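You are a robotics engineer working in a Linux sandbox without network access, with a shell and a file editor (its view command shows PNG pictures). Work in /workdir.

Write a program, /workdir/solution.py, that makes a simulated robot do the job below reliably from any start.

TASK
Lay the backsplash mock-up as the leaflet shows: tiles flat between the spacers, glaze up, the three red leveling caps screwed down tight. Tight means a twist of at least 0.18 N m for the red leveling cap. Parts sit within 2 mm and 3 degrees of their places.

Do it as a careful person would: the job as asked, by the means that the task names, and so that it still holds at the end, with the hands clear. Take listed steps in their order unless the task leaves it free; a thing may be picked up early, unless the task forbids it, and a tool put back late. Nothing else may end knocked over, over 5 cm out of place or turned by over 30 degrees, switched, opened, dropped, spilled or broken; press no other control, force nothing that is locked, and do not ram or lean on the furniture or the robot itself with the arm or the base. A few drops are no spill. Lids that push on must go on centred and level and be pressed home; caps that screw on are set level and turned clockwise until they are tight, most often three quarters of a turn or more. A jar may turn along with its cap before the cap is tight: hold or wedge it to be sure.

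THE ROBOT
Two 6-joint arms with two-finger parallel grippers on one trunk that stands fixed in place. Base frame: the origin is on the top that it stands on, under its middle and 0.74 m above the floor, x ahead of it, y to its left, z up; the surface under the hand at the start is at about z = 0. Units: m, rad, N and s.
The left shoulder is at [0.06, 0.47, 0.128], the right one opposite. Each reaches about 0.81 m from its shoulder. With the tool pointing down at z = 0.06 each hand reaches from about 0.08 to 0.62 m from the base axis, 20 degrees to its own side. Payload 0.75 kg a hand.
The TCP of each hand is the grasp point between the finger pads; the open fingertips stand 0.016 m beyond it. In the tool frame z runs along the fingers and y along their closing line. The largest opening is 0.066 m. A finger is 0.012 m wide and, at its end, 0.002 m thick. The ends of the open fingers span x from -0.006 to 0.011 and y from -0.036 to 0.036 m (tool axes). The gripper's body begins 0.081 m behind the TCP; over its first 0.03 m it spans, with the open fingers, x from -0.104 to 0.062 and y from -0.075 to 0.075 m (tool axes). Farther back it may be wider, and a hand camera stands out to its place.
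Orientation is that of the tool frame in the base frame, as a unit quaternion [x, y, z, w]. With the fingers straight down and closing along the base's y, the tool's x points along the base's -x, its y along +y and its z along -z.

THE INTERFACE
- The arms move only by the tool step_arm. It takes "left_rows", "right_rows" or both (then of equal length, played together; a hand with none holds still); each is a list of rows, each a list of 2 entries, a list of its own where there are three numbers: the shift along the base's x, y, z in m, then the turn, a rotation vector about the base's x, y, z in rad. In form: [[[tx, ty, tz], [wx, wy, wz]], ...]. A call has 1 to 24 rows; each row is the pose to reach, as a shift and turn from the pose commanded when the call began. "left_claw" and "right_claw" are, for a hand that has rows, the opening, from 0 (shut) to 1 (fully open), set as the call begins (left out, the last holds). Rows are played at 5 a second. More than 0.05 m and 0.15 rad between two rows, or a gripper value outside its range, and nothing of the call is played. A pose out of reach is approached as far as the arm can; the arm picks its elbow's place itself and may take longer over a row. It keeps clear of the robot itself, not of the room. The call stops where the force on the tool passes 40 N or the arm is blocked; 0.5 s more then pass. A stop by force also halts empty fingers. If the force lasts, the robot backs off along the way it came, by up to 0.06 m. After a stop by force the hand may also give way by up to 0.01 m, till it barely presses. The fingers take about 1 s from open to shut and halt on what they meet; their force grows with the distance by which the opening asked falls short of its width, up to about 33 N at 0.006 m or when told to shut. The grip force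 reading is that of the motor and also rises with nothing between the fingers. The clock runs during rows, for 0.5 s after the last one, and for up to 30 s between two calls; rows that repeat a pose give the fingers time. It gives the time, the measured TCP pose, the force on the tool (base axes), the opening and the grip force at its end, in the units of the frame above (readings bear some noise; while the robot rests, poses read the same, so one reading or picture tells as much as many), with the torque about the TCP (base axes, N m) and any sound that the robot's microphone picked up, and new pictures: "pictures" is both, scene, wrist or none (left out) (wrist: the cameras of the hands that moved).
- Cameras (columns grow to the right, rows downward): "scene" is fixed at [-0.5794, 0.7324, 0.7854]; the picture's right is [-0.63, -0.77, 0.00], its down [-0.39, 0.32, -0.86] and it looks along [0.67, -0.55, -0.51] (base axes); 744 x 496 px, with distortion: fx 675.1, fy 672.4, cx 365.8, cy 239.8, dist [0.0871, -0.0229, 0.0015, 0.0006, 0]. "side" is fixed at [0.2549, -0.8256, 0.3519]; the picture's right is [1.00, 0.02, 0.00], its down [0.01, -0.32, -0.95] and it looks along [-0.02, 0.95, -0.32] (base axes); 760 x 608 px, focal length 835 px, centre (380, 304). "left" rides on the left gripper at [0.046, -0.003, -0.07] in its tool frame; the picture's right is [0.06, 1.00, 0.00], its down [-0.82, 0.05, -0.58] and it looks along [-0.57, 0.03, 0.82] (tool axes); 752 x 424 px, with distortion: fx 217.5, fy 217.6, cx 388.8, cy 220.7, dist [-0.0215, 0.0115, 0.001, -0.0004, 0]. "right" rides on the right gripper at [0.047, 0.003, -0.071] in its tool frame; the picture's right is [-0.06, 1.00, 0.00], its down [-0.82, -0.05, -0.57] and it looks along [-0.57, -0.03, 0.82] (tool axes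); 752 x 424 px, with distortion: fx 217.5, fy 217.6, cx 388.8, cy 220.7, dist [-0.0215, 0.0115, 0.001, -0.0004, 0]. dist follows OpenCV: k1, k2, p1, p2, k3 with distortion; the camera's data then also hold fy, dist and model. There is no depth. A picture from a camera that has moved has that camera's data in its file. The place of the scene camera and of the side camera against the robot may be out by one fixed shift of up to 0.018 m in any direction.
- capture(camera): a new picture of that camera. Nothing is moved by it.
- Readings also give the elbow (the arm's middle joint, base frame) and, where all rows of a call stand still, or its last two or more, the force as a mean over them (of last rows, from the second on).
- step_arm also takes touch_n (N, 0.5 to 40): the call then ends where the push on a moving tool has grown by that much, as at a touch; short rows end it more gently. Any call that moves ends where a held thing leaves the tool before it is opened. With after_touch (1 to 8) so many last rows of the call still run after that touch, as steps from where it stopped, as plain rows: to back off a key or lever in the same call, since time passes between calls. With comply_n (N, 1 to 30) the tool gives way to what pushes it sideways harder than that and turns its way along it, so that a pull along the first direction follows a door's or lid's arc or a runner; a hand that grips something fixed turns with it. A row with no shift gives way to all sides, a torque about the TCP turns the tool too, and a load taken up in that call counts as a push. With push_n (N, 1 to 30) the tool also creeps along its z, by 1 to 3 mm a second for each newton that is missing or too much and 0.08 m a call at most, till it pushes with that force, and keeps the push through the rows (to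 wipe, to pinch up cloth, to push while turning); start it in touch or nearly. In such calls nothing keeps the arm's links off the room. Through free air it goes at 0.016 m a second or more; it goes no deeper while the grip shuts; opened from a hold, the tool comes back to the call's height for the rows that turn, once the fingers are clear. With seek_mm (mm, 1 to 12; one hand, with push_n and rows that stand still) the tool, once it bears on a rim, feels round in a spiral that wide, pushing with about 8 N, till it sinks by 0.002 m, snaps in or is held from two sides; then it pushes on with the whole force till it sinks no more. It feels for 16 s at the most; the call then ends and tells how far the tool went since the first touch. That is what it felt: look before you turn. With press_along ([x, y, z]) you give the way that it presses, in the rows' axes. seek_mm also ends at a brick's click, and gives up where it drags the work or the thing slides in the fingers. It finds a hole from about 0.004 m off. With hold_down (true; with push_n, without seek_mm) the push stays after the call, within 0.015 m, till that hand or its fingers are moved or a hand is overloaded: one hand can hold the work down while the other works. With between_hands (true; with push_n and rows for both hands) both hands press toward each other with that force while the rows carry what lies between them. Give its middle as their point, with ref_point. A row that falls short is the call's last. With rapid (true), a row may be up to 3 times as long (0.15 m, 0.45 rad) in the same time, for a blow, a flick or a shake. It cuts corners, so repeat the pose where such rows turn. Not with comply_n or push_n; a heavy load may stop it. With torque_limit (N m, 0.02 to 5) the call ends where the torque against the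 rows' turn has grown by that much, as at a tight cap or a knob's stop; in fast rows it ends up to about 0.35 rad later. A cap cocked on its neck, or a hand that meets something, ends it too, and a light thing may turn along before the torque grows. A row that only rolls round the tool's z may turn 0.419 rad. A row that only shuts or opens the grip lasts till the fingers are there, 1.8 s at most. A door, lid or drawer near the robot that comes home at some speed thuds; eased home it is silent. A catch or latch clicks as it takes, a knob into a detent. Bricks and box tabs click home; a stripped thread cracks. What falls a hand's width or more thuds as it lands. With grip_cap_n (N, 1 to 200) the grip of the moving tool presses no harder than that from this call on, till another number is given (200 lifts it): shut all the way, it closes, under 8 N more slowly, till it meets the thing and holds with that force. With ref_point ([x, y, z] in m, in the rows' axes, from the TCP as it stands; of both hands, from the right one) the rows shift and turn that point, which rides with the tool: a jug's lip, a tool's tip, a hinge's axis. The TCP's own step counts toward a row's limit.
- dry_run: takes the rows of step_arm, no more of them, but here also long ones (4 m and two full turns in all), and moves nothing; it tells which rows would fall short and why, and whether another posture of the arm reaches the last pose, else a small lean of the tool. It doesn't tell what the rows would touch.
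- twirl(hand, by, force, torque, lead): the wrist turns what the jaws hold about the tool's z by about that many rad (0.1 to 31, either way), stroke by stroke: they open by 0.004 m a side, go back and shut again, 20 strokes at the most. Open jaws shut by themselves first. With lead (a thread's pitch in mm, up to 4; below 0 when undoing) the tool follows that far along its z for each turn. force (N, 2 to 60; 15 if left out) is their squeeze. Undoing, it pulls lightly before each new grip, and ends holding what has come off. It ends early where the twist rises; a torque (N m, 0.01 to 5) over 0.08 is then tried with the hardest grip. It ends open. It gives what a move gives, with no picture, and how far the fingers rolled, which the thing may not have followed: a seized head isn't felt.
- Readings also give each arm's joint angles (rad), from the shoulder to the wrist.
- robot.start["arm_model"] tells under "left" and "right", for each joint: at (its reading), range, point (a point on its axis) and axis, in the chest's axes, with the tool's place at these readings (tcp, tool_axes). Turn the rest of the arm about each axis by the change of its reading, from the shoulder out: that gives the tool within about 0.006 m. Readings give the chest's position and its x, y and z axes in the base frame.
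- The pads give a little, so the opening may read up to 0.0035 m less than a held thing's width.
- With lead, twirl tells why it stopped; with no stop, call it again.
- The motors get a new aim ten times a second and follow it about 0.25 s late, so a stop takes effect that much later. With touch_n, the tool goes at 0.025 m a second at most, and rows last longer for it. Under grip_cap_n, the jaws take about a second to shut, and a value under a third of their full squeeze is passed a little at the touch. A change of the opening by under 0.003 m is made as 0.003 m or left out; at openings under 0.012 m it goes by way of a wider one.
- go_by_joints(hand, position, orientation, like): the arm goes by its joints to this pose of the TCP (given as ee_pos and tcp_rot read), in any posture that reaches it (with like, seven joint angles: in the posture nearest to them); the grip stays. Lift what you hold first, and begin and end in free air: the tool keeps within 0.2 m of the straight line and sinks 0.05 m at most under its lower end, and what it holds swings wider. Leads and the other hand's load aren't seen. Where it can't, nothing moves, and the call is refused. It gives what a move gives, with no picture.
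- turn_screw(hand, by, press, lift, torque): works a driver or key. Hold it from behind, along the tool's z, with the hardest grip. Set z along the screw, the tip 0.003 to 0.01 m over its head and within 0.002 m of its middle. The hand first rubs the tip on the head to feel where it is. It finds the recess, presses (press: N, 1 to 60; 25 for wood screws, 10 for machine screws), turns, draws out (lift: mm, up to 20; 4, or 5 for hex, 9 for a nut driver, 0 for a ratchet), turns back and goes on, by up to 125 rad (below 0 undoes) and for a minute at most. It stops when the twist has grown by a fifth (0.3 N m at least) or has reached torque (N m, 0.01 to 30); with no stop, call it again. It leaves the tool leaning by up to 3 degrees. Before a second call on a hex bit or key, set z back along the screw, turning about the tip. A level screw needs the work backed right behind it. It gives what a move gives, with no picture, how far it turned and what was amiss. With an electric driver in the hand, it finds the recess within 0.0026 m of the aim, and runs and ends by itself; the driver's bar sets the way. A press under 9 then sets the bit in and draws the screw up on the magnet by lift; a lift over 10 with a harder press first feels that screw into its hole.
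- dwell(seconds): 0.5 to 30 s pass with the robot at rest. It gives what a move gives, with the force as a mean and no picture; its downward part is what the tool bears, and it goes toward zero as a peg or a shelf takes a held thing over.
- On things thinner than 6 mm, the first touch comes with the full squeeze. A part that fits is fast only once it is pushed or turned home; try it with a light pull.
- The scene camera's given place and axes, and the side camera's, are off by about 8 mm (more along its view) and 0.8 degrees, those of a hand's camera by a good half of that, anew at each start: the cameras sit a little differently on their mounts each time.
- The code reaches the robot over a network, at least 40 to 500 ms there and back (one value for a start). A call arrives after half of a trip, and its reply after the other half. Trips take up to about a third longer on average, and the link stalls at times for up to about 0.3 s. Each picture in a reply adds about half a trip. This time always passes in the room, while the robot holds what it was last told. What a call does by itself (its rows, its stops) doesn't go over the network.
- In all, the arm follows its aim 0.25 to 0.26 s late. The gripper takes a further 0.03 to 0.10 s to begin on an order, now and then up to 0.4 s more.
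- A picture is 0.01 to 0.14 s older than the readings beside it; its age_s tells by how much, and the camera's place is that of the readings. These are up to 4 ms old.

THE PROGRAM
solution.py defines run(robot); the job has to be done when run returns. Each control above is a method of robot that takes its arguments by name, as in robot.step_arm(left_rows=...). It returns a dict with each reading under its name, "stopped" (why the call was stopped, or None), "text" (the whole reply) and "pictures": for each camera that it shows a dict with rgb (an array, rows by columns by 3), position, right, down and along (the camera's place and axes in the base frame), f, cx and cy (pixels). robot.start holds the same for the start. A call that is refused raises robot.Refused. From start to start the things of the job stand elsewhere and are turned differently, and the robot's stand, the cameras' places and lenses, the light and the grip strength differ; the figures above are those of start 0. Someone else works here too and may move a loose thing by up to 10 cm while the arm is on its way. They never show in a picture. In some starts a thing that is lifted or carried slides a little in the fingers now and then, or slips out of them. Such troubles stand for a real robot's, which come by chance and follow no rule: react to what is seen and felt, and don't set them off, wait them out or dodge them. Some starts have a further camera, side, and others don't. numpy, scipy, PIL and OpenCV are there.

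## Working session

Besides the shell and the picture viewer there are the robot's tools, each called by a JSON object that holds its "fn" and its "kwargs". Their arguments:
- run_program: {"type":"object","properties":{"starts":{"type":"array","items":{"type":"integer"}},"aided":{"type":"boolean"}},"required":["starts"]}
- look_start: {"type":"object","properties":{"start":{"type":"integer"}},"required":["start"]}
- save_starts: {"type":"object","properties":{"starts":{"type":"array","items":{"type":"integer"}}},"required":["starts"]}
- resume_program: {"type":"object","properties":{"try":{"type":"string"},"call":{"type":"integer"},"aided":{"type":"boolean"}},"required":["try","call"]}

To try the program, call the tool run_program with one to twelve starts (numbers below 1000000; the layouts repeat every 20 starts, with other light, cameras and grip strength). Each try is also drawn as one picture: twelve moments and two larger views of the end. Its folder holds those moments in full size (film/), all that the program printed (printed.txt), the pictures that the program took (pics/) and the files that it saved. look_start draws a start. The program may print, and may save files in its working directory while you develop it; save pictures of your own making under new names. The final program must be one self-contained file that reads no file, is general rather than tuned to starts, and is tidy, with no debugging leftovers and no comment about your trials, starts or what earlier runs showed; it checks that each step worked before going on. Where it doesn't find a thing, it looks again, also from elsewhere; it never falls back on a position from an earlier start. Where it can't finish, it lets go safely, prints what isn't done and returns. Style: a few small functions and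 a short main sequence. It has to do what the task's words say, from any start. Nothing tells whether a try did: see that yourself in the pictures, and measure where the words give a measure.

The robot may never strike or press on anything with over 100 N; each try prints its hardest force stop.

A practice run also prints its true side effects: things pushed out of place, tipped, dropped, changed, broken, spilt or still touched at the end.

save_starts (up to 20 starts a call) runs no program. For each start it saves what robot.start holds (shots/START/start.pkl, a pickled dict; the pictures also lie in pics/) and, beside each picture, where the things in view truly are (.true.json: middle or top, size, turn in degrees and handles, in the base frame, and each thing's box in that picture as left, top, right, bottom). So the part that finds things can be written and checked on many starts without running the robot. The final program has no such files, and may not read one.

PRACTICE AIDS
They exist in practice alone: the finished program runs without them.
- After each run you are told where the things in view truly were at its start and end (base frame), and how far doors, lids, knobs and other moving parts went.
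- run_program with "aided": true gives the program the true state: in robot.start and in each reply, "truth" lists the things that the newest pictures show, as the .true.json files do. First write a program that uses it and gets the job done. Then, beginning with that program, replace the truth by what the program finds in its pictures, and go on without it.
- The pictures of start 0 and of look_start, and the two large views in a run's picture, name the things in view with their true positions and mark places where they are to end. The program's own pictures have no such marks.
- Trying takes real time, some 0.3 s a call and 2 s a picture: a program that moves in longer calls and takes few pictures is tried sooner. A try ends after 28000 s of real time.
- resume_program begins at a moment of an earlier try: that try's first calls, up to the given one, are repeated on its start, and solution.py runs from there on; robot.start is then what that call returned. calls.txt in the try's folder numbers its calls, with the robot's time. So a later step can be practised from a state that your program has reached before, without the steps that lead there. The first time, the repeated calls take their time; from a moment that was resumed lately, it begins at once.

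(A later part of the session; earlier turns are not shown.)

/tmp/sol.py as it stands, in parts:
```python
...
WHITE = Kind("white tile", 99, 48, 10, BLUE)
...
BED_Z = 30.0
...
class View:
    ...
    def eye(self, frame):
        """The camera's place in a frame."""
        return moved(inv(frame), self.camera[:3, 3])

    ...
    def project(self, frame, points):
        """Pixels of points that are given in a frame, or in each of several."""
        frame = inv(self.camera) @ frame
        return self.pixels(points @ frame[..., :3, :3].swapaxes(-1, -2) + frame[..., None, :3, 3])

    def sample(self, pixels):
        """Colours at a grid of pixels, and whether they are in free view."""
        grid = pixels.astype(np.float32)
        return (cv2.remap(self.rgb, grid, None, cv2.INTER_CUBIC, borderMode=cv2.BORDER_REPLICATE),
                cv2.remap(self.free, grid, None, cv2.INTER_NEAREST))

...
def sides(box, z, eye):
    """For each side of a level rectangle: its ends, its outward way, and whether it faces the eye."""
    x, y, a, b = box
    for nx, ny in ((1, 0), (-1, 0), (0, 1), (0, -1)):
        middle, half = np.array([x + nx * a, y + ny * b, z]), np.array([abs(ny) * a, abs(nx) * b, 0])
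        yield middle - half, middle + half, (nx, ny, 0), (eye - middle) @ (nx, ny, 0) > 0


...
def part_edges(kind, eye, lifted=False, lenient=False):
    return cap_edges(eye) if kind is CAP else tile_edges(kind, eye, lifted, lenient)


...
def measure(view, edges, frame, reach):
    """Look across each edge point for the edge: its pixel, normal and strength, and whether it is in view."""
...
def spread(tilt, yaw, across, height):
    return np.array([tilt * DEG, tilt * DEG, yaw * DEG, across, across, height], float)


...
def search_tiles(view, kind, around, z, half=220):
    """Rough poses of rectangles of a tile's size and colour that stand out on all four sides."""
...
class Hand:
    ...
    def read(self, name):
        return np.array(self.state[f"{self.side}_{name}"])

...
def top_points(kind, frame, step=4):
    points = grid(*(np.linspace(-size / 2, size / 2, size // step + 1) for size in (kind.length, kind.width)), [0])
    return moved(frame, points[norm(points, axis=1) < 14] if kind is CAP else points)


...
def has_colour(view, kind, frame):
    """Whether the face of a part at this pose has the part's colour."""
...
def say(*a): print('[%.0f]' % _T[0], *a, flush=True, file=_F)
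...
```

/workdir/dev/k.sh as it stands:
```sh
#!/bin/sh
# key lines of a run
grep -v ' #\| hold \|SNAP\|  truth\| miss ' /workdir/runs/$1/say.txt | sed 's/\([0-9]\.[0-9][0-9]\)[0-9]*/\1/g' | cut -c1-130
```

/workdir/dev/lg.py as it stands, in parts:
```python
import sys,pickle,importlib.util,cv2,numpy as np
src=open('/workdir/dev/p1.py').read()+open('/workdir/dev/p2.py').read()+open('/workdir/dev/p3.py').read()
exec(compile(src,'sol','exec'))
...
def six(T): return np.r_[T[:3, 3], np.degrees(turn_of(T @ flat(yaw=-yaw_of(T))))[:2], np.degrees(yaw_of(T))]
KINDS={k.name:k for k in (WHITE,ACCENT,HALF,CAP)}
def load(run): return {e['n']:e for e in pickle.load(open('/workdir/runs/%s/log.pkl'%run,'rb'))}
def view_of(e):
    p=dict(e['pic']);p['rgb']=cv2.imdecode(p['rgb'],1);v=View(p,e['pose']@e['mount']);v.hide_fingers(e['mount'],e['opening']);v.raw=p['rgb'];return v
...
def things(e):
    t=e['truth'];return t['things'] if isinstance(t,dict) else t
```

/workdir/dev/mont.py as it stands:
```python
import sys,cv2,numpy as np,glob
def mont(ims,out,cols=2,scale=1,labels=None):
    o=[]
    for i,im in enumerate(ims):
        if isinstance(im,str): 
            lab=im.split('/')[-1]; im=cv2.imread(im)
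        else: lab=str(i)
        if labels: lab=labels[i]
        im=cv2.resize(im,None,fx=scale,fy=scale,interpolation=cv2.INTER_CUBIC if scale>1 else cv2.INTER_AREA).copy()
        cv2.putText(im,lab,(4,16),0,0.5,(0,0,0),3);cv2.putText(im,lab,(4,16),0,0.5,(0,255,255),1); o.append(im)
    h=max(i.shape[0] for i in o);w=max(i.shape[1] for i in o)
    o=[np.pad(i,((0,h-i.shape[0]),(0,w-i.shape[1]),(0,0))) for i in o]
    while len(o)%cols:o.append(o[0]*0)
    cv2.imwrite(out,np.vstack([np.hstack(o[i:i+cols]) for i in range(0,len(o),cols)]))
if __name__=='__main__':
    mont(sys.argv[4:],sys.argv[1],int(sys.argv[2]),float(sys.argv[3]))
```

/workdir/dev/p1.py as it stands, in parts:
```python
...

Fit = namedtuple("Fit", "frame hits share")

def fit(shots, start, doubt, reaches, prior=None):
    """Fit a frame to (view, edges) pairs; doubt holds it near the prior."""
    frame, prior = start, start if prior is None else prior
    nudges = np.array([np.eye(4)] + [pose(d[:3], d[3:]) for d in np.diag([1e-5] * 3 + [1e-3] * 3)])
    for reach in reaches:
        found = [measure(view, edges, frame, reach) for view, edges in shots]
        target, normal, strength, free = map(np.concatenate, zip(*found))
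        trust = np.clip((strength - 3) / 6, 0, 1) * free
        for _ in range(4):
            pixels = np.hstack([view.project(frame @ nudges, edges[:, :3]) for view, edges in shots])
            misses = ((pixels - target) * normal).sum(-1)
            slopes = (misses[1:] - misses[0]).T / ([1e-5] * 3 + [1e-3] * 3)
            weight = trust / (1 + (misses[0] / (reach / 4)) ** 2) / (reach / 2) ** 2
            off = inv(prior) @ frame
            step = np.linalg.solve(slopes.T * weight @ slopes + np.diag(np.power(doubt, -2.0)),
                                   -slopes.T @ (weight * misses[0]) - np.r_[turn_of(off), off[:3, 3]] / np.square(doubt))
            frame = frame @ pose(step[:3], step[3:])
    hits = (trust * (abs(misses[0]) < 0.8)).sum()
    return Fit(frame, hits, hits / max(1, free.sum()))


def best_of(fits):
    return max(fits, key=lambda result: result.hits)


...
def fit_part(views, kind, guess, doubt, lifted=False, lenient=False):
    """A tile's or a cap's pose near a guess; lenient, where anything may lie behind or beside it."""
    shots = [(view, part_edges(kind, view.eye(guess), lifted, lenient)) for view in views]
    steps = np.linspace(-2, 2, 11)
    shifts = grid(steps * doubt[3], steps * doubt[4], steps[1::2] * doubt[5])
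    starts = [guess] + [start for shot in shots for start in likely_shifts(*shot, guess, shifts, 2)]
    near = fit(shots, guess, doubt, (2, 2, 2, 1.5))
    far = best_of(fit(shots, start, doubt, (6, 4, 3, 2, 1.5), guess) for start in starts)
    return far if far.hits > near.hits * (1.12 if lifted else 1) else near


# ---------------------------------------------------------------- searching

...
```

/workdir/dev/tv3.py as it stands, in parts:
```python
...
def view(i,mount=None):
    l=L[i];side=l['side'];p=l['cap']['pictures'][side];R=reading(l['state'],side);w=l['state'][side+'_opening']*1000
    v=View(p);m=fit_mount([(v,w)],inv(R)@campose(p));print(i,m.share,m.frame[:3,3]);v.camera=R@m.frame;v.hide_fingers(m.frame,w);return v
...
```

```bash
cd /workdir && awk -F'[][]' '$2<=50' runs/022_start33/say.txt | cut -c1-150; echo; sh dev/k.sh 022_start29 | awk -F'[][]' '$2>=330 && $2<=520' | cut -c1-130
```

```text
[9]  #1 c5 board [322.3   9.0  28.8  -3.0  -3.9 176.6] d [ 5.9 -4.7 -1.2  2.8  4.1 -0.4] h544 0.81
[9]  #1 c5 board [322.8  18.4  28.0  -2.8  -4.0  -3.4] d [-5.9  4.6 -2.0 -2.6 -4.1 -0.4] h362 0.50
[19]  #2 c10 board [287.6   6.5  29.3  -2.8   3.2 178.3] d [-3.4 -2.7 -0.7  3.0 -3.1  1.3] h573 0.86
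[19]  #2 c10 board [287.9  16.4  28.7  -3.2   3.2  -1.7] d [ 3.2  3.1 -1.3 -3.4  3.1  1.3] h307 0.48
[19] ===== white tile [-51.0  51.0] [593.2 546.3]
[19] SNAP 10
[23]  #3 c12 white tile [424.1 365.2  27.7  -0.0  -0.6  92.3] d [-1.8  3.9  3.7 -0.6  0.0  2.3] h192 1.00
[23]  #3 c12 white tile [265.9 228.1  26.6  -0.5  -0.2  92.2] d [ 1.1  2.1  2.6 -0.2  0.5  2.2] h192 1.00
[23]  #3 c12 white tile [261.0 359.3  26.8   0.3  -0.0  92.2] d [ 0.3  1.0  2.8 -0.0 -0.3  2.2] h192 1.00
[23]  #3 c12 white tile [347.4 231.0  27.5  -0.4  -0.5  92.1] d [ 1.7  1.1  3.5 -0.6  0.4  7.1] h148 1.00
[23]  #3 c12 white tile [346.6 250.9  27.4   0.7  -0.5  92.5] d [ -4.9   3.4   3.4  -0.7  -0.6 -12.5] h118 0.72
[23] pick left white tile 0.0
[29]  #4 c15 white tile [265.6 229.5  26.5  -0.4  -0.4 -86.3] d [-1.5 -0.3 -0.1  0.2  0.1  1.5] h191 0.99
[32]  #5 c18 white tile [266.4 229.9  26.5   0.2  -1.0 -85.6] d [-0.3  0.8 -0.1  0.6  0.6  0.7] h192 1.00
[34] miss [ 0.3  0.1 -0.1]
[38]  #6 c23 white tile [267.3 229.9  38.6   0.4  -1.6 -85.6] d [-0.3  0.1  0.3  0.2  0.1 -0.2] h150 0.93
[38]  #6 c23 white tile [267.3 229.9  38.6   0.4  -1.6 -85.6] d [-0.3  0.1  0.3  0.2  0.1 -0.2] h149 0.92
[38] hold [-0.3 -0.1  0.3  0.4 -0.1 -0.3] 47.199999999999996 
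[40] relay [88.0 36.0 15.0  0.0  0.0 90.0]
[44]  #7 c26 white tile [213.1 -17.0 102.0  -1.3  -1.8 -91.7] d [-0.0 -0.0  0.1 -0.2  0.3  0.2] h136 0.84
[44]  #7 c26 white tile [213.1 -17.0 102.0  -1.3  -1.8 -91.7] d [-0.0 -0.0  0.1 -0.2  0.3  0.2] h136 0.84
[44] hold [-0.3 -0.0  0.4  0.2 -0.3 -0.1] 47.199999999999996 
[44]  #7 c26 board [ 297.7   18.8   32.4   -0.5   -0.5 -179.8] d [ 1.1 -2.6  2.4  0.5  0.5  1.8] h164 0.80
[47]  #8 c29 white tile [208.0 -17.8  56.4   0.0   0.3 -89.7] d [-0.0  0.0  0.1 -0.2  0.0 -0.1] h144 0.89
[47]  #8 c29 white tile [208.0 -17.8  56.4   0.0   0.3 -89.7] d [-0.0  0.0  0.1 -0.2  0.0 -0.1] h145 0.90
[47] hold [-0.3 -0.1  0.5  0.0 -0.4 -0.2] 47.199999999999996 
[47]  #8 c29 board [ 297.3   20.3   30.4    0.1   -0.2 -179.3] d [-0.3 -0.8  0.4 -0.1  0.2  0.5] h71 0.76
[47]  #8 c29 board [ 297.3   20.3   30.4    0.1   -0.1 -179.3] d [-0.3 -0.8  0.4 -0.1  0.1  0.5] h71 0.76
[47] TROUBLE the board is not where it was

[334] lower 1.02 [  0.5 -68.9  15.8  -0.2  -0.0  90.1]
[347] pick left green half tile 0.0
[369] lower 1.17 [-84.7  -2.3  24.7   0.1   0.1  90.2]
[371] lower 0.90 [-84.4  -2.2  17.7   0.2  -0.1  89.9]
[380]    true [-7.5  1.2  3.0] 0.0 7
[385]    true [-7.5  1.2  3.0] 0.0 7
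[385] free [-6.8 -0.2  2.5 -1.3  4.5  0.5] 0.99 tight [ 0.2  0.2 -0.0 -0.0  0.0 -0.6] 0.48
[385] misfit [-6.8 -0.2  2.5 -1.3  4.5  0.5] 0.99
[395] push [-14.1   0.5   0.8] lean 0
[396] push [-8.4  1.5 -0.3] lean 0
[398] pushed [-4.0  2.6  0.2]
[409]    true [-2.5  1.2  3.0] -3.1 6
[413]    true [-2.5  1.2  3.0] -3.1 6
[413] free [-2.3  0.1  2.4 -1.7  1.8 -3.0] 0.94 tight [-2.4 -0.1  0.3 -0.0  0.0 -1.4] 0.60
[413] misfit [-2.3  0.1  2.4 -1.7  1.8 -3.0] 0.94
[423] push [-9.6 -0.4 -0.1] lean 0
[424] push [-5.2  0.6 -0.3] lean 0
[426] pushed [-3.8  0.6 -0.2]
[437]    true [-1.5  1.2  3.0] -4.1 6
[441]    true [-1.5  1.2  3.0] -4.1 6
[441] free [-1.6 -0.0  2.3 -1.3  1.5 -4.2] 0.95 tight [-1.8 -0.3  0.2 -0.0  0.0 -1.7] 0.50
[441] misfit [-1.6 -0.0  2.3 -1.3  1.5 -4.2] 0.95
[452] push [-8.8  1.3  0.7] lean 0
[453] push [-3.5 -0.8  0.4] lean 0
[454] pushed [-3.3 -0.6  0.3]
[465]    true [-1.5  1.2  3.0] -6.0 6
[470]    true [-1.5  1.2  3.0] -6.0 6
[470] free [-1.0  0.1  2.2 -0.9  2.3 -6.1] 0.96 tight [-1.2 -0.3  0.1 -0.0  0.0 -1.3] 0.42
[470] misfit [-1.0  0.1  2.2 -0.9  2.3 -6.1] 0.96
[479] push [-8.4 -1.3 -1.4] lean 0
[481] push [-4.2  0.4 -0.4] lean 0
[482] pushed [-3.3  0.7 -0.1]
[493]    true [-1.5  1.2  3.0] -6.0 6
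[498]    true [-1.5  1.2  3.0] -6.0 6
[498] free [-1.0  0.1  2.3 -1.2  3.0 -6.0] 0.94 tight [-1.2 -0.3  0.1 -0.0  0.0 -1.4] 0.44
[498] misfit [-1.0  0.1  2.3 -1.2  3.0 -6.0] 0.94
[508] push [-7.9  0.1  0.8] lean 0
[509] push [-3.6  0.6  0.1] lean 0
[510] pushed [-3.6  0.5  0.0]
[512] TROUBLE the green half tile does not settle between its spacers
```

```bash
cd /workdir && python dev/mont.py /tmp/m.png 2 0.7 runs/022_start26/dbg/061.jpg runs/022_start26/dbg/062.jpg runs/022_start26/dbg/063.jpg runs/022_start26/dbg/064.jpg runs/022_start26/dbg/067.jpg runs/022_start33/dbg/008.jpg
```

```text
(no output)
```

View /tmp/m.png

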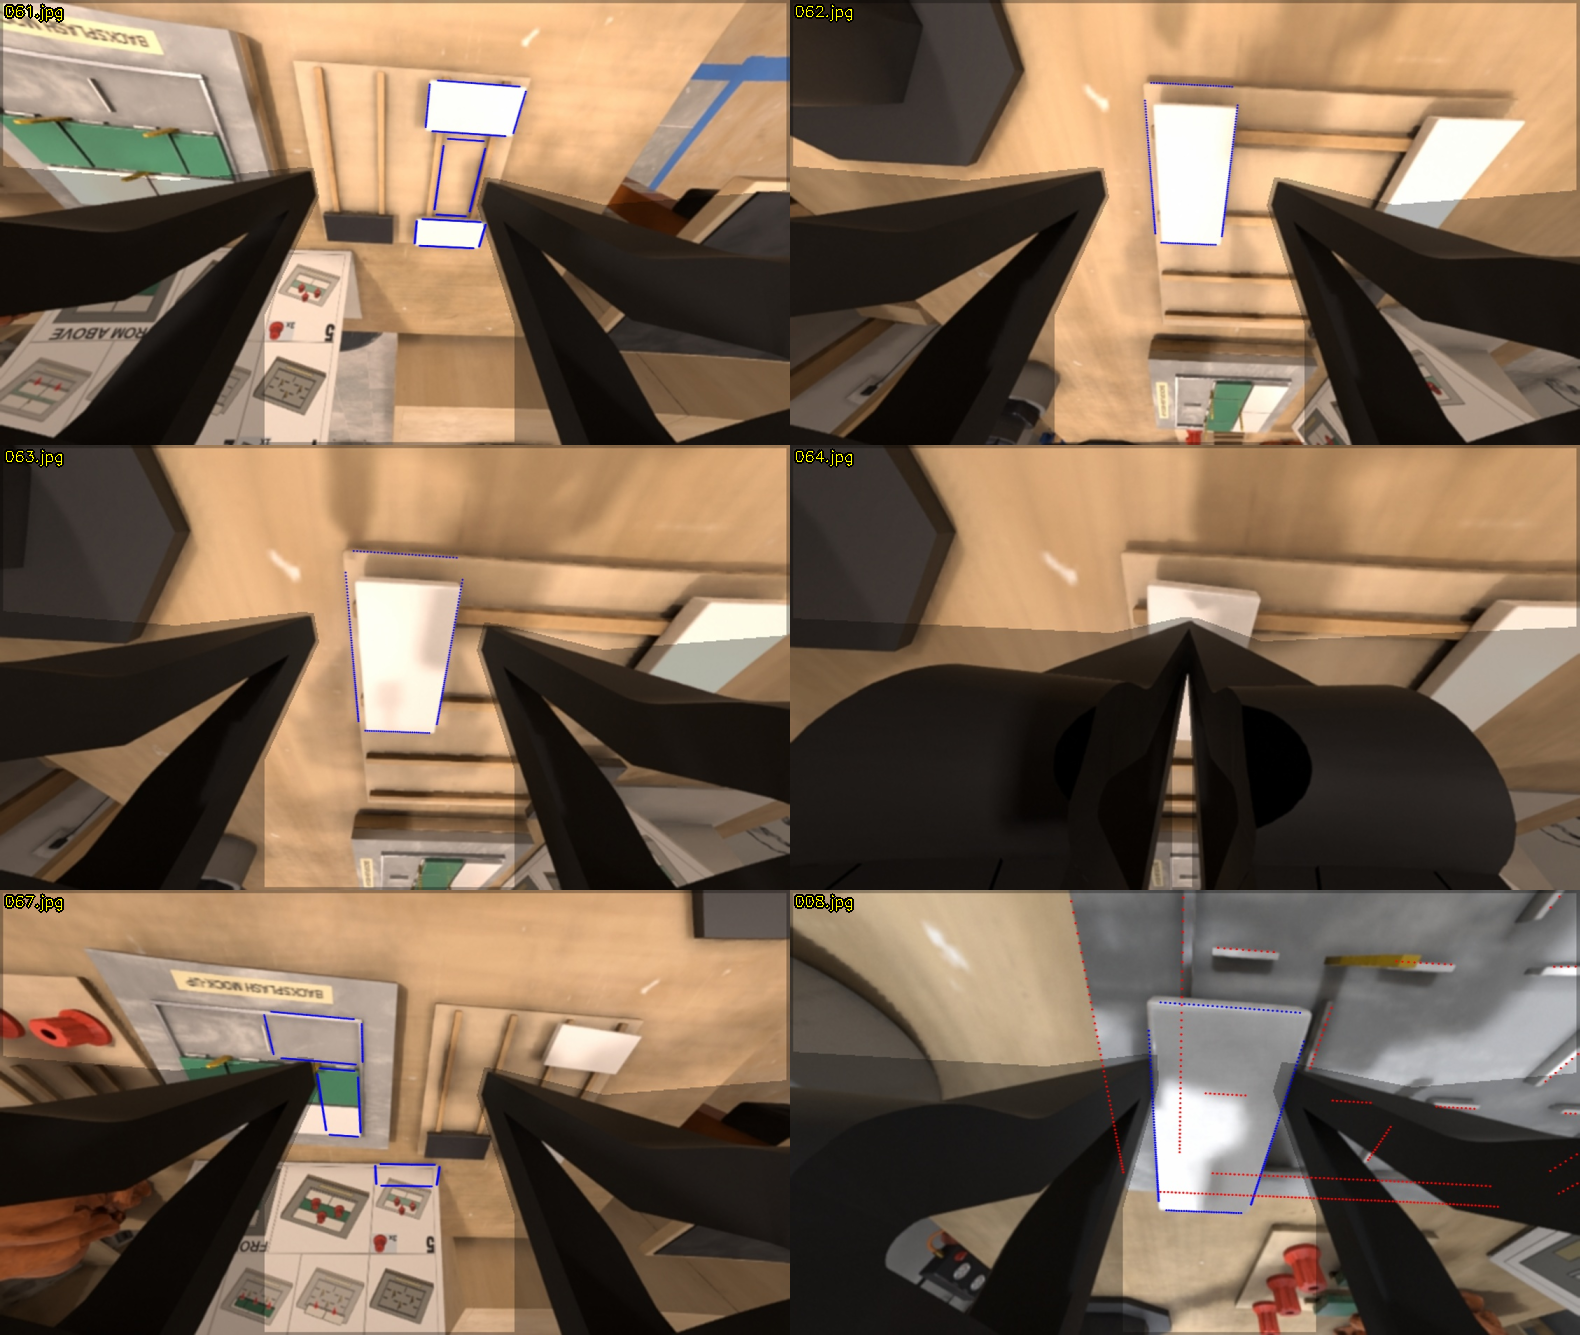

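```bash
cd /workdir && cat > dev/seat.py <<'EOF'
import re,sys,glob,numpy as np
np.set_printoptions(suppress=True, linewidth=200, precision=1, floatmode='fixed')
num=lambda s:np.array([float(x) for x in s.split()])
rows=[]
for r in sorted(sum((glob.glob('/workdir/runs/%s*'%a) for a in sys.argv[1:]),[])):
    for l in open(r+'/say.txt'):
        m=re.search(r'===== (.*?) \[(.*?)\]',l)
        if m: k=m.group(1).split()[-2][0].upper();t=None
        m=re.search(r'   true \[(.*?)\] (\S+) (\S+)',l)
        if m: t=num(m.group(1))
        m=re.search(r'free \[(.*?)\] (\S+) tight \[(.*?)\] (\S+)',l)
        if m and t is not None: rows.append((k,t[2],num(m.group(1)),float(m.group(2)),num(m.group(3)),float(m.group(4)),r[14:]+l.split()[0]))
for k in 'WAH':
    for seated in (1,0):
        R=[x for x in rows if x[0]==k and (x[1]<1)==seated]
        if not R: continue
        f=np.array([x[2] for x in R]);ratio=np.array([x[5]/x[3] for x in R])
        print(k,'seated' if seated else 'raised',len(R),'z',np.sort(f[:,2])[-6:] if seated else np.sort(f[:,2])[:6],'off',np.sort(abs(f[:,:2]).max(1))[-4:] if seated else np.sort(abs(f[:,:2]).max(1))[:6],'yaw',np.sort(abs(f[:,5]))[-2:],'ratio',np.round(np.sort(ratio)[:3] if seated else np.sort(ratio)[-4:],2).tolist())
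        if not seated:
            for x in R:
                if x[2][2]<2.2 or abs(x[2][:2]).max()<1.2 and abs(x[2][5])<1.5: print('    ',x)
EOF
python dev/seat.py 021 022
```

```text
W seated 54 z [0.7 1.0 1.3 1.9 3.5 4.4] off [0.6 0.6 0.7 0.8] yaw [0.3 0.4] ratio [0.88, 0.89, 0.91]
W raised 57 z [1.9 2.0 2.0 2.2 2.3 2.3] off [1.4 1.6 1.7 1.8 1.8 1.9] yaw [2.8 2.9] ratio [0.7, 0.7, 0.71, 0.73]
     ('W', np.float64(3.0), array([-0.6, -2.4,  1.9, -6.7, -0.1, -2.2]), 0.91, array([-0.3, -2.7,  0.0, -0.0, -0.0, -1.6]), 0.45, '022_start20[629]')
     ('W', np.float64(3.0), array([ 0.3, -2.3,  2.0, -6.3,  0.5,  0.5]), 0.83, array([ 0.1, -2.5, -0.1, -0.0,  0.0,  0.4]), 0.5, '022_start23[758]')
     ('W', np.float64(3.0), array([ 2.4, -0.5,  2.0, -0.3, -3.1, -0.9]), 0.87, array([-1.0, -0.2, -0.0, -0.0, -0.0, -0.3]), 0.59, '022_start31[582]')
A seated 15 z [-0.1 -0.1 -0.1 -0.1 -0.1  0.0] off [0.6 0.6 0.6 0.7] yaw [0.2 0.3] ratio [0.86, 0.86, 0.92]
A raised 2 z [1.6 2.2] off [1.9 2.2] yaw [0.2 0.6] ratio [0.66, 0.71]
     ('A', np.float64(3.0), array([-2.2, -0.3,  1.6,  0.5,  2.9, -0.2]), 0.93, array([-1.3, -0.6,  0.2, -0.0, -0.0,  0.5]), 0.61, '022_start34[253]')
H seated 34 z [0.8 0.9 0.9 1.0 1.1 1.1] off [0.7 0.8 1.0 1.0] yaw [0.4 0.7] ratio [0.75, 0.78, 0.81]
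H raised 49 z [1.8 2.1 2.2 2.2 2.2 2.3] off [0.9 0.9 0.9 0.9 0.9 1.0] yaw [6.1 6.2] ratio [0.54, 0.54, 0.56, 0.64]
     ('H', np.float64(3.0), array([ 6.7, -0.4,  1.8,  1.5, -3.9, -1.4]), 0.88, array([-0.3,  0.2,  0.1,  0.0, -0.0, -0.1]), 0.44, '022_start36[361]')
     ('H', np.float64(3.0), array([-4.7, -0.5,  2.1,  2.5,  2.9,  0.4]), 0.83, array([ 0.1, -0.0,  0.0, -0.0,  0.0,  0.4]), 0.39, '022_start38[384]')
```

```bash
cd /workdir && cat > dev/picks.py <<'EOF'
# re-run the pick fits offline; compare the choice by hits with the choice by edge strength
exec(open('/workdir/dev/lg.py').read())
import glob,os
def strength(view,kind,frame):
    e=part_edges(kind,view.eye(frame));tg,n,s,free=measure(view,e,frame,1.5)
    ok=abs(((view.project(frame,e[:,:3])-tg)*n).sum(1))<0.8
    return (s*ok)[free]
for r in sorted(sum((glob.glob('/workdir/runs/%s*'%a) for a in sys.argv[1:]),[])):
    L=load(os.path.basename(r));o=[]
    for n,e in L.items():
        F=[f for f in e['fits'] if f[0]!='board']
        if len(F)==1 and not F[0][5] and len(F[0][3])==1 and F[0][4][3] in (6,2):
            v=view_of(e);k=KINDS[F[0][0]];fr,h,sh=F[0][6];s=strength(v,k,fr)
            o.append((k.name.split()[-2][0],n,sh,np.percentile(s,25),np.median(s),(inv(F[0][2])@fr)[2,3]))
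    for k in 'wahl':
        R=np.array([x[1:] for x in o if x[0]==k])
        if len(R): print(r[14:] if k=='w' else '',k,'sh%.2f q%d m%d dz%.0f#%d'%(R[:,1].min(),R[:,2].min(),R[:,3].min(),abs(R[:,4]).max(),R[abs(R[:,4]).argmax(),0]),end=' |')
    print()
EOF
python dev/picks.py 022
```

```text
022_start20 w sh0.95 q24 m30 dz2#72 | a sh0.89 q27 m34 dz4#28 | h sh0.97 q16 m19 dz1#42 | l sh1.00 q17 m24 dz4#111 |
022_start23 w sh0.79 q10 m16 dz4#10 | a sh0.92 q31 m43 dz4#30 | h sh0.91 q9 m17 dz2#38 | l sh0.98 q15 m19 dz3#122 |
022_start24 w sh0.82 q18 m32 dz1#73 | a sh0.90 q31 m36 dz4#30 | h sh0.90 q11 m19 dz4#38 | l sh0.98 q16 m21 dz2#122 |
022_start26 w sh0.76 q7 m19 dz11#62 | a sh0.91 q28 m33 dz3#28 | h sh0.90 q9 m18 dz2#52 |
022_start27 w sh0.97 q19 m27 dz2#4 | a sh0.97 q25 m33 dz3#31 | h sh0.90 q8 m18 dz3#48 | l sh0.97 q16 m21 dz2#80 |
022_start29 w sh0.76 q7 m22 dz1#20 | a sh0.90 q33 m38 dz4#30 | h sh0.81 q8 m21 dz1#44 |
022_start31 w sh0.93 q21 m32 dz2#64 | a sh0.90 q28 m32 dz3#30 | h sh0.88 q8 m18 dz1#44 | l sh0.98 q16 m19 dz4#112 |
022_start33 w sh0.99 q27 m32 dz1#37 |
022_start34 w sh0.96 q28 m34 dz11#74 | a sh0.95 q26 m31 dz2#25 | h sh0.83 q8 m14 dz4#51 | l sh0.95 q15 m18 dz3#84 |
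022_start35 w sh0.80 q12 m20 dz3#10 | a sh0.97 q28 m35 dz5#30 | h sh0.92 q13 m20 dz6#54 | l sh0.98 q16 m22 dz2#119 |
022_start36 w sh0.95 q21 m28 dz1#4 | a sh0.93 q22 m32 dz2#22 | h sh0.84 q8 m16 dz5#48 | l sh0.00 q0 m0 dz6#106 |
022_start38 w sh0.89 q21 m25 dz1#4 | a sh0.83 q27 m34 dz2#36 | h sh0.94 q10 m15 dz6#44 | l sh1.00 q16 m19 dz5#112 |
```

```bash
cd /workdir && python - <<'EOF'
s=open('dev/p1.py').read()
s=s.replace('''Fit = namedtuple("Fit", "frame hits share")''','''Fit = namedtuple("Fit", "frame hits share contrast")''')
s=s.replace('''    hits = (trust * (abs(misses[0]) < 0.8)).sum()
    return Fit(frame, hits, hits / max(1, free.sum()))
''','''    hits, count = trust * (abs(misses[0]) < 0.8), max(1, free.sum())
    return Fit(frame, hits.sum(), hits.sum() / count, (hits @ np.sqrt(strength) / count) ** 2)
''')
s=s.replace('''    near = fit(shots, guess, doubt, (2, 2, 2, 1.5))
    far = best_of(fit(shots, start, doubt, (6, 4, 3, 2, 1.5), guess) for start in starts)
    return far if far.hits > near.hits * (1.12 if lifted else 1) else near
''','''    near = fit(shots, guess, doubt, (2, 2, 2, 1.5))
    fits = [fit(shots, start, doubt, (6, 4, 3, 2, 1.5), guess) for start in starts]
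    if not lenient:
        return max([near] + fits, key=lambda result: result.hits * np.sqrt(result.contrast))
    return best_of(fits) if best_of(fits).hits > near.hits * (1.12 if lifted else 1) else near
''')
open('dev/p1.py','w').write(s)
EOF
cat > dev/picks2.py <<'EOF'
exec(open('/workdir/dev/lg.py').read())
import glob,os
for r in sorted(sum((glob.glob('/workdir/runs/%s*'%a) for a in sys.argv[1:]),[])):
    L=load(os.path.basename(r));o=[]
    for n,e in L.items():
        F=[f for f in e['fits'] if f[0]!='board']
        if len(F)==1 and not F[0][5] and len(F[0][3])==1 and F[0][4][3] in (6,2):
            v=view_of(e);k=KINDS[F[0][0]];fr,h,sh=F[0][6][:3];res=fit_part([v],k,F[0][2],F[0][4])
            d=(inv(fr)@res.frame)[:3,3]
            if norm(d)>0.8: print(r[14:],n,k.name,'old',six(inv(F[0][2])@fr),'%.2f'%sh,'new',six(inv(F[0][2])@res.frame),'%.2f c%.0f'%(res.share,res.contrast))
EOF
python dev/picks2.py 022 021
```

```text
022_start23 75 white tile old [ 1.1 -0.1 -3.0  0.5 -0.7 -0.2] 0.85 new [-0.0 -0.1 -3.0  0.4 -1.7 -0.1] 0.84 c15
022_start24 11 white tile old [-0.3 -0.1 -0.3 -0.2 -0.5  0.2] 0.92 new [-1.6 -0.1 -0.0 -0.2 -1.5  0.3] 0.92 c33
022_start24 55 green half tile old [-0.3  1.0  0.4 -1.1 -1.4  0.2] 0.90 new [ 1.7  0.9 -0.1 -0.7  1.3  0.1] 0.90 c17
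022_start26 62 white tile old [-8.3 -0.3 11.0  0.8 -0.7  1.0] 0.99 new [ 2.1  1.9 -1.7  0.4 -0.2  1.0] 0.97 c44
022_start29 10 white tile old [-0.4 -0.5 -0.6  0.9 -0.1 -0.0] 0.76 new [-1.7  0.3  4.2  0.4  3.2 -0.4] 0.75 c16
022_start31 20 white tile old [ 0.5  0.8  0.1  0.0 -1.3  0.3] 1.00 new [ 2.0  0.8 -0.3  0.2  0.4  0.4] 1.00 c65
022_start34 64 white tile old [ 0.3  0.5 -0.6  0.4  0.8  0.4] 1.00 new [-1.7  0.5 -0.1  0.6 -0.6  0.4] 0.99 c37
022_start34 75 white tile old [ 1.1 -0.4 -0.7 -0.0  1.4  0.2] 0.97 new [-1.0 -0.4 -0.2  0.1 -0.0  0.2] 0.97 c36
```

```bash
cd /workdir && cat > dev/whites.py <<'EOF'
# white-tile candidates in overview pictures: features of true and false ones
exec(open('/workdir/dev/lg.py').read())
import glob,os
def feats(view,frame):
    kind=WHITE
    c,free=view.sample(view.project(frame,0.8*top_points(kind,np.eye(4))[None]));c=c[free>0]
    rel=[]
    for a,b,out,_ in sides((0,0,49.5,24),0,0):
        p=np.linspace(a,b,12)[1:-1]
        pts=np.array([p+np.array(out)*d for d in (-8,-6,-4,7,10,13)])
        col,fr=view.sample(view.project(frame,pts));ok=fr.all(0)
        if ok.sum()>2: rel.append(np.median(col[:3,ok,2].mean(0)/np.maximum(col[3:,ok,2].mean(0),1)))
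    return np.array(sorted(rel))*10,np.percentile(c[:,2],(10,50,90))
for r in sorted(sum((glob.glob('/workdir/runs/%s*'%a) for a in sys.argv[1:]),[])):
    L=load(os.path.basename(r));T=[];
    for n,e in L.items():
        if e['pose'][2,3]<190: continue
        v=view_of(e);x,y=e['pose'][:2,3]
        tr=np.array([t['centre'][:2] for t in things(e) if 'white' in t['name']]).reshape(-1,2)*1000
        for z in ((BED_Z+6,5) if abs(y)<200 else (14,)):
            for g in search_tiles(v,WHITE,(x+50,y),z+10)[:6]:
                res=fit_part([v],WHITE,g,spread(1.5,3,4,6))
                if res.share>.8 and res.hits>30 and has_colour(v,WHITE,res.frame):
                    d=norm(tr-res.frame[:2,3],axis=1).min(initial=999);rel,bl=feats(v,res.frame)
                    if d>35: print('  FALSE',r[14:],n,six(res.frame)[[0,1,2,5]],'%.2f c%.0f'%(res.share,res.contrast),rel,bl)
                    else: T.append((res.contrast,rel[0],rel[1],abs(res.frame[1,3])<180,n))
    T=np.array(T)
    for onb in (0,1):
        X=T[T[:,3]==onb]
        if len(X): print(r[14:],'true','board' if onb else 'carrier',len(X),'contrast',np.sort(X[:,0])[:3],'rel0',np.sort(X[:,1])[:3],'rel1',np.sort(X[:,2])[:3])
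EOF
python dev/whites.py 022
```

```text
022_start20 true carrier 9 contrast [48.0 48.4 50.0] rel0 [17.7 17.9 18.2] rel1 [18.8 18.8 18.8]
  FALSE 022_start23 2 [297.2  57.9  38.0  94.9] 0.81 c18 [ 8.3  9.0 10.0 10.3] [103.4 143.0 160.9]
022_start23 true carrier 13 contrast [50.8 59.4 60.3] rel0 [17.7 18.1 18.5] rel1 [18.6 19.0 19.1]
  FALSE 022_start24 1 [266.1 174.0  70.5  90.6] 0.95 c42 [ 9.8 10.8 18.3 27.1] [125.4 247.0 253.3]
022_start24 true carrier 13 contrast [48.8 55.5 55.8] rel0 [18.2 18.7 18.7] rel1 [19.1 19.5 19.6]
  FALSE 022_start26 67 [271.9  54.3  52.3  88.4] 0.86 c28 [ 8.1  8.8  9.2 15.6] [142.4 150.3 154.7]
  FALSE 022_start26 72 [272.0 -48.4  52.3  88.0] 0.82 c23 [ 7.4  8.6  9.9 14.9] [151.3 167.0 185.1]
  FALSE 022_start26 73 [273.3  54.0  44.2  89.1] 0.82 c26 [ 9.0  9.1  9.8 15.4] [165.1 173.5 178.8]
  FALSE 022_start26 79 [273.5  54.0  44.1  89.2] 0.86 c27 [ 8.9  9.0  9.8 15.4] [162.8 170.5 175.3]
022_start26 true carrier 11 contrast [54.8 54.8 55.0] rel0 [17.7 18.6 18.6] rel1 [19.0 19.2 19.2]
022_start26 true board 19 contrast [35.7 45.6 48.8] rel0 [9.3 9.7 9.8] rel1 [14.6 14.7 14.7]
  FALSE 022_start27 2 [254.2 199.7  65.6  86.9] 0.91 c24 [11.6 17.5 20.9 22.0] [232.6 254.6 255.0]
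  FALSE 022_start27 2 [240.3 -56.6  39.0 172.9] 0.80 c15 [ 9.8 10.2 10.4 10.6] [200.1 218.8 233.7]
022_start27 true carrier 14 contrast [36.3 42.0 42.7] rel0 [15.6 16.1 16.2] rel1 [16.2 16.2 16.6]
022_start27 true board 4 contrast [29.0 46.2 49.8] rel0 [10.0 10.0 10.0] rel1 [16.4 16.6 16.8]
  FALSE 022_start29 2 [251.1 193.1  66.2  86.6] 0.96 c39 [ 7.9 10.4 20.4 42.9] [124.5 207.6 251.1]
  FALSE 022_start29 2 [259.0 -34.7  46.7  89.7] 0.83 c28 [8.3 9.6 9.9 9.9] [154.3 171.4 188.2]
  FALSE 022_start29 2 [261.5  60.8  40.6  88.5] 0.81 c18 [ 8.7  8.9  9.6 13.6] [150.3 164.8 172.7]
022_start29 true carrier 9 contrast [62.6 64.2 64.7] rel0 [18.5 18.6 18.6] rel1 [19.5 19.7 19.8]
022_start29 true board 14 contrast [36.7 51.3 51.8] rel0 [ 9.9 10.0 10.0] rel1 [14.4 15.0 15.0]
  FALSE 022_start31 1 [341.4 -22.2  40.4  83.3] 0.80 c13 [ 8.8  9.7 10.4 16.5] [ 98.2 139.0 162.2]
  FALSE 022_start31 2 [246.9 181.9  68.2  91.0] 0.96 c36 [ 5.4 11.1 24.7 26.9] [114.5 221.9 237.2]
022_start31 true carrier 12 contrast [52.5 52.9 54.0] rel0 [18.2 19.0 19.4] rel1 [19.1 19.5 19.6]
  FALSE 022_start33 1 [274.5 176.7  58.8  89.3] 0.95 c24 [11.0 11.7 18.7 25.7] [137.9 253.5 254.9]
  FALSE 022_start33 2 [239.2 180.6  60.1  91.2] 0.96 c27 [10.8 11.4 21.6 35.1] [131.4 217.4 243.0]
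022_start33 true carrier 45 contrast [38.4 38.4 38.7] rel0 [18.1 18.1 18.2] rel1 [19.1 19.2 19.2]
  FALSE 022_start34 72 [420.6 367.4  21.2  78.6] 0.80 c21 [16.3 18.9 21.3] [105.9 236.6 244.2]
022_start34 true carrier 8 contrast [34.8 44.8 46.2] rel0 [16.9 16.9 16.9] rel1 [17.5 17.9 17.9]
022_start34 true board 3 contrast [42.2 52.2 57.1] rel0 [ 9.5  9.7 10.0] rel1 [13.2 14.4 15.1]
022_start35 true carrier 14 contrast [47.4 48.7 49.4] rel0 [18.3 18.8 19.1] rel1 [19.7 19.8 19.9]
  FALSE 022_start36 2 [227.4 213.3  52.0  82.6] 0.98 c30 [15.5 18.9 22.8 26.0] [248.5 254.8 255.0]
022_start36 true carrier 13 contrast [38.5 46.6 46.9] rel0 [18.1 18.4 18.7] rel1 [19.0 19.2 19.2]
022_start36 true board 10 contrast [25.9 28.8 36.2] rel0 [ 6.5  9.4 10.0] rel1 [12.2 12.5 14.4]
  FALSE 022_start38 2 [247.1 198.4  54.8  82.6] 0.96 c35 [10.1 13.7 23.9 31.1] [138.3 243.8 249.8]
  FALSE 022_start38 2 [252.7 -77.3  41.9  -1.9] 0.81 c23 [ 9.5 10.2 10.2 10.6] [161.7 176.9 191.6]
022_start38 true carrier 12 contrast [56.6 57.0 57.4] rel0 [18.1 18.3 18.6] rel1 [19.0 19.1 19.2]
022_start38 true board 1 contrast [39.3] rel0 [10.0] rel1 [17.8]
```

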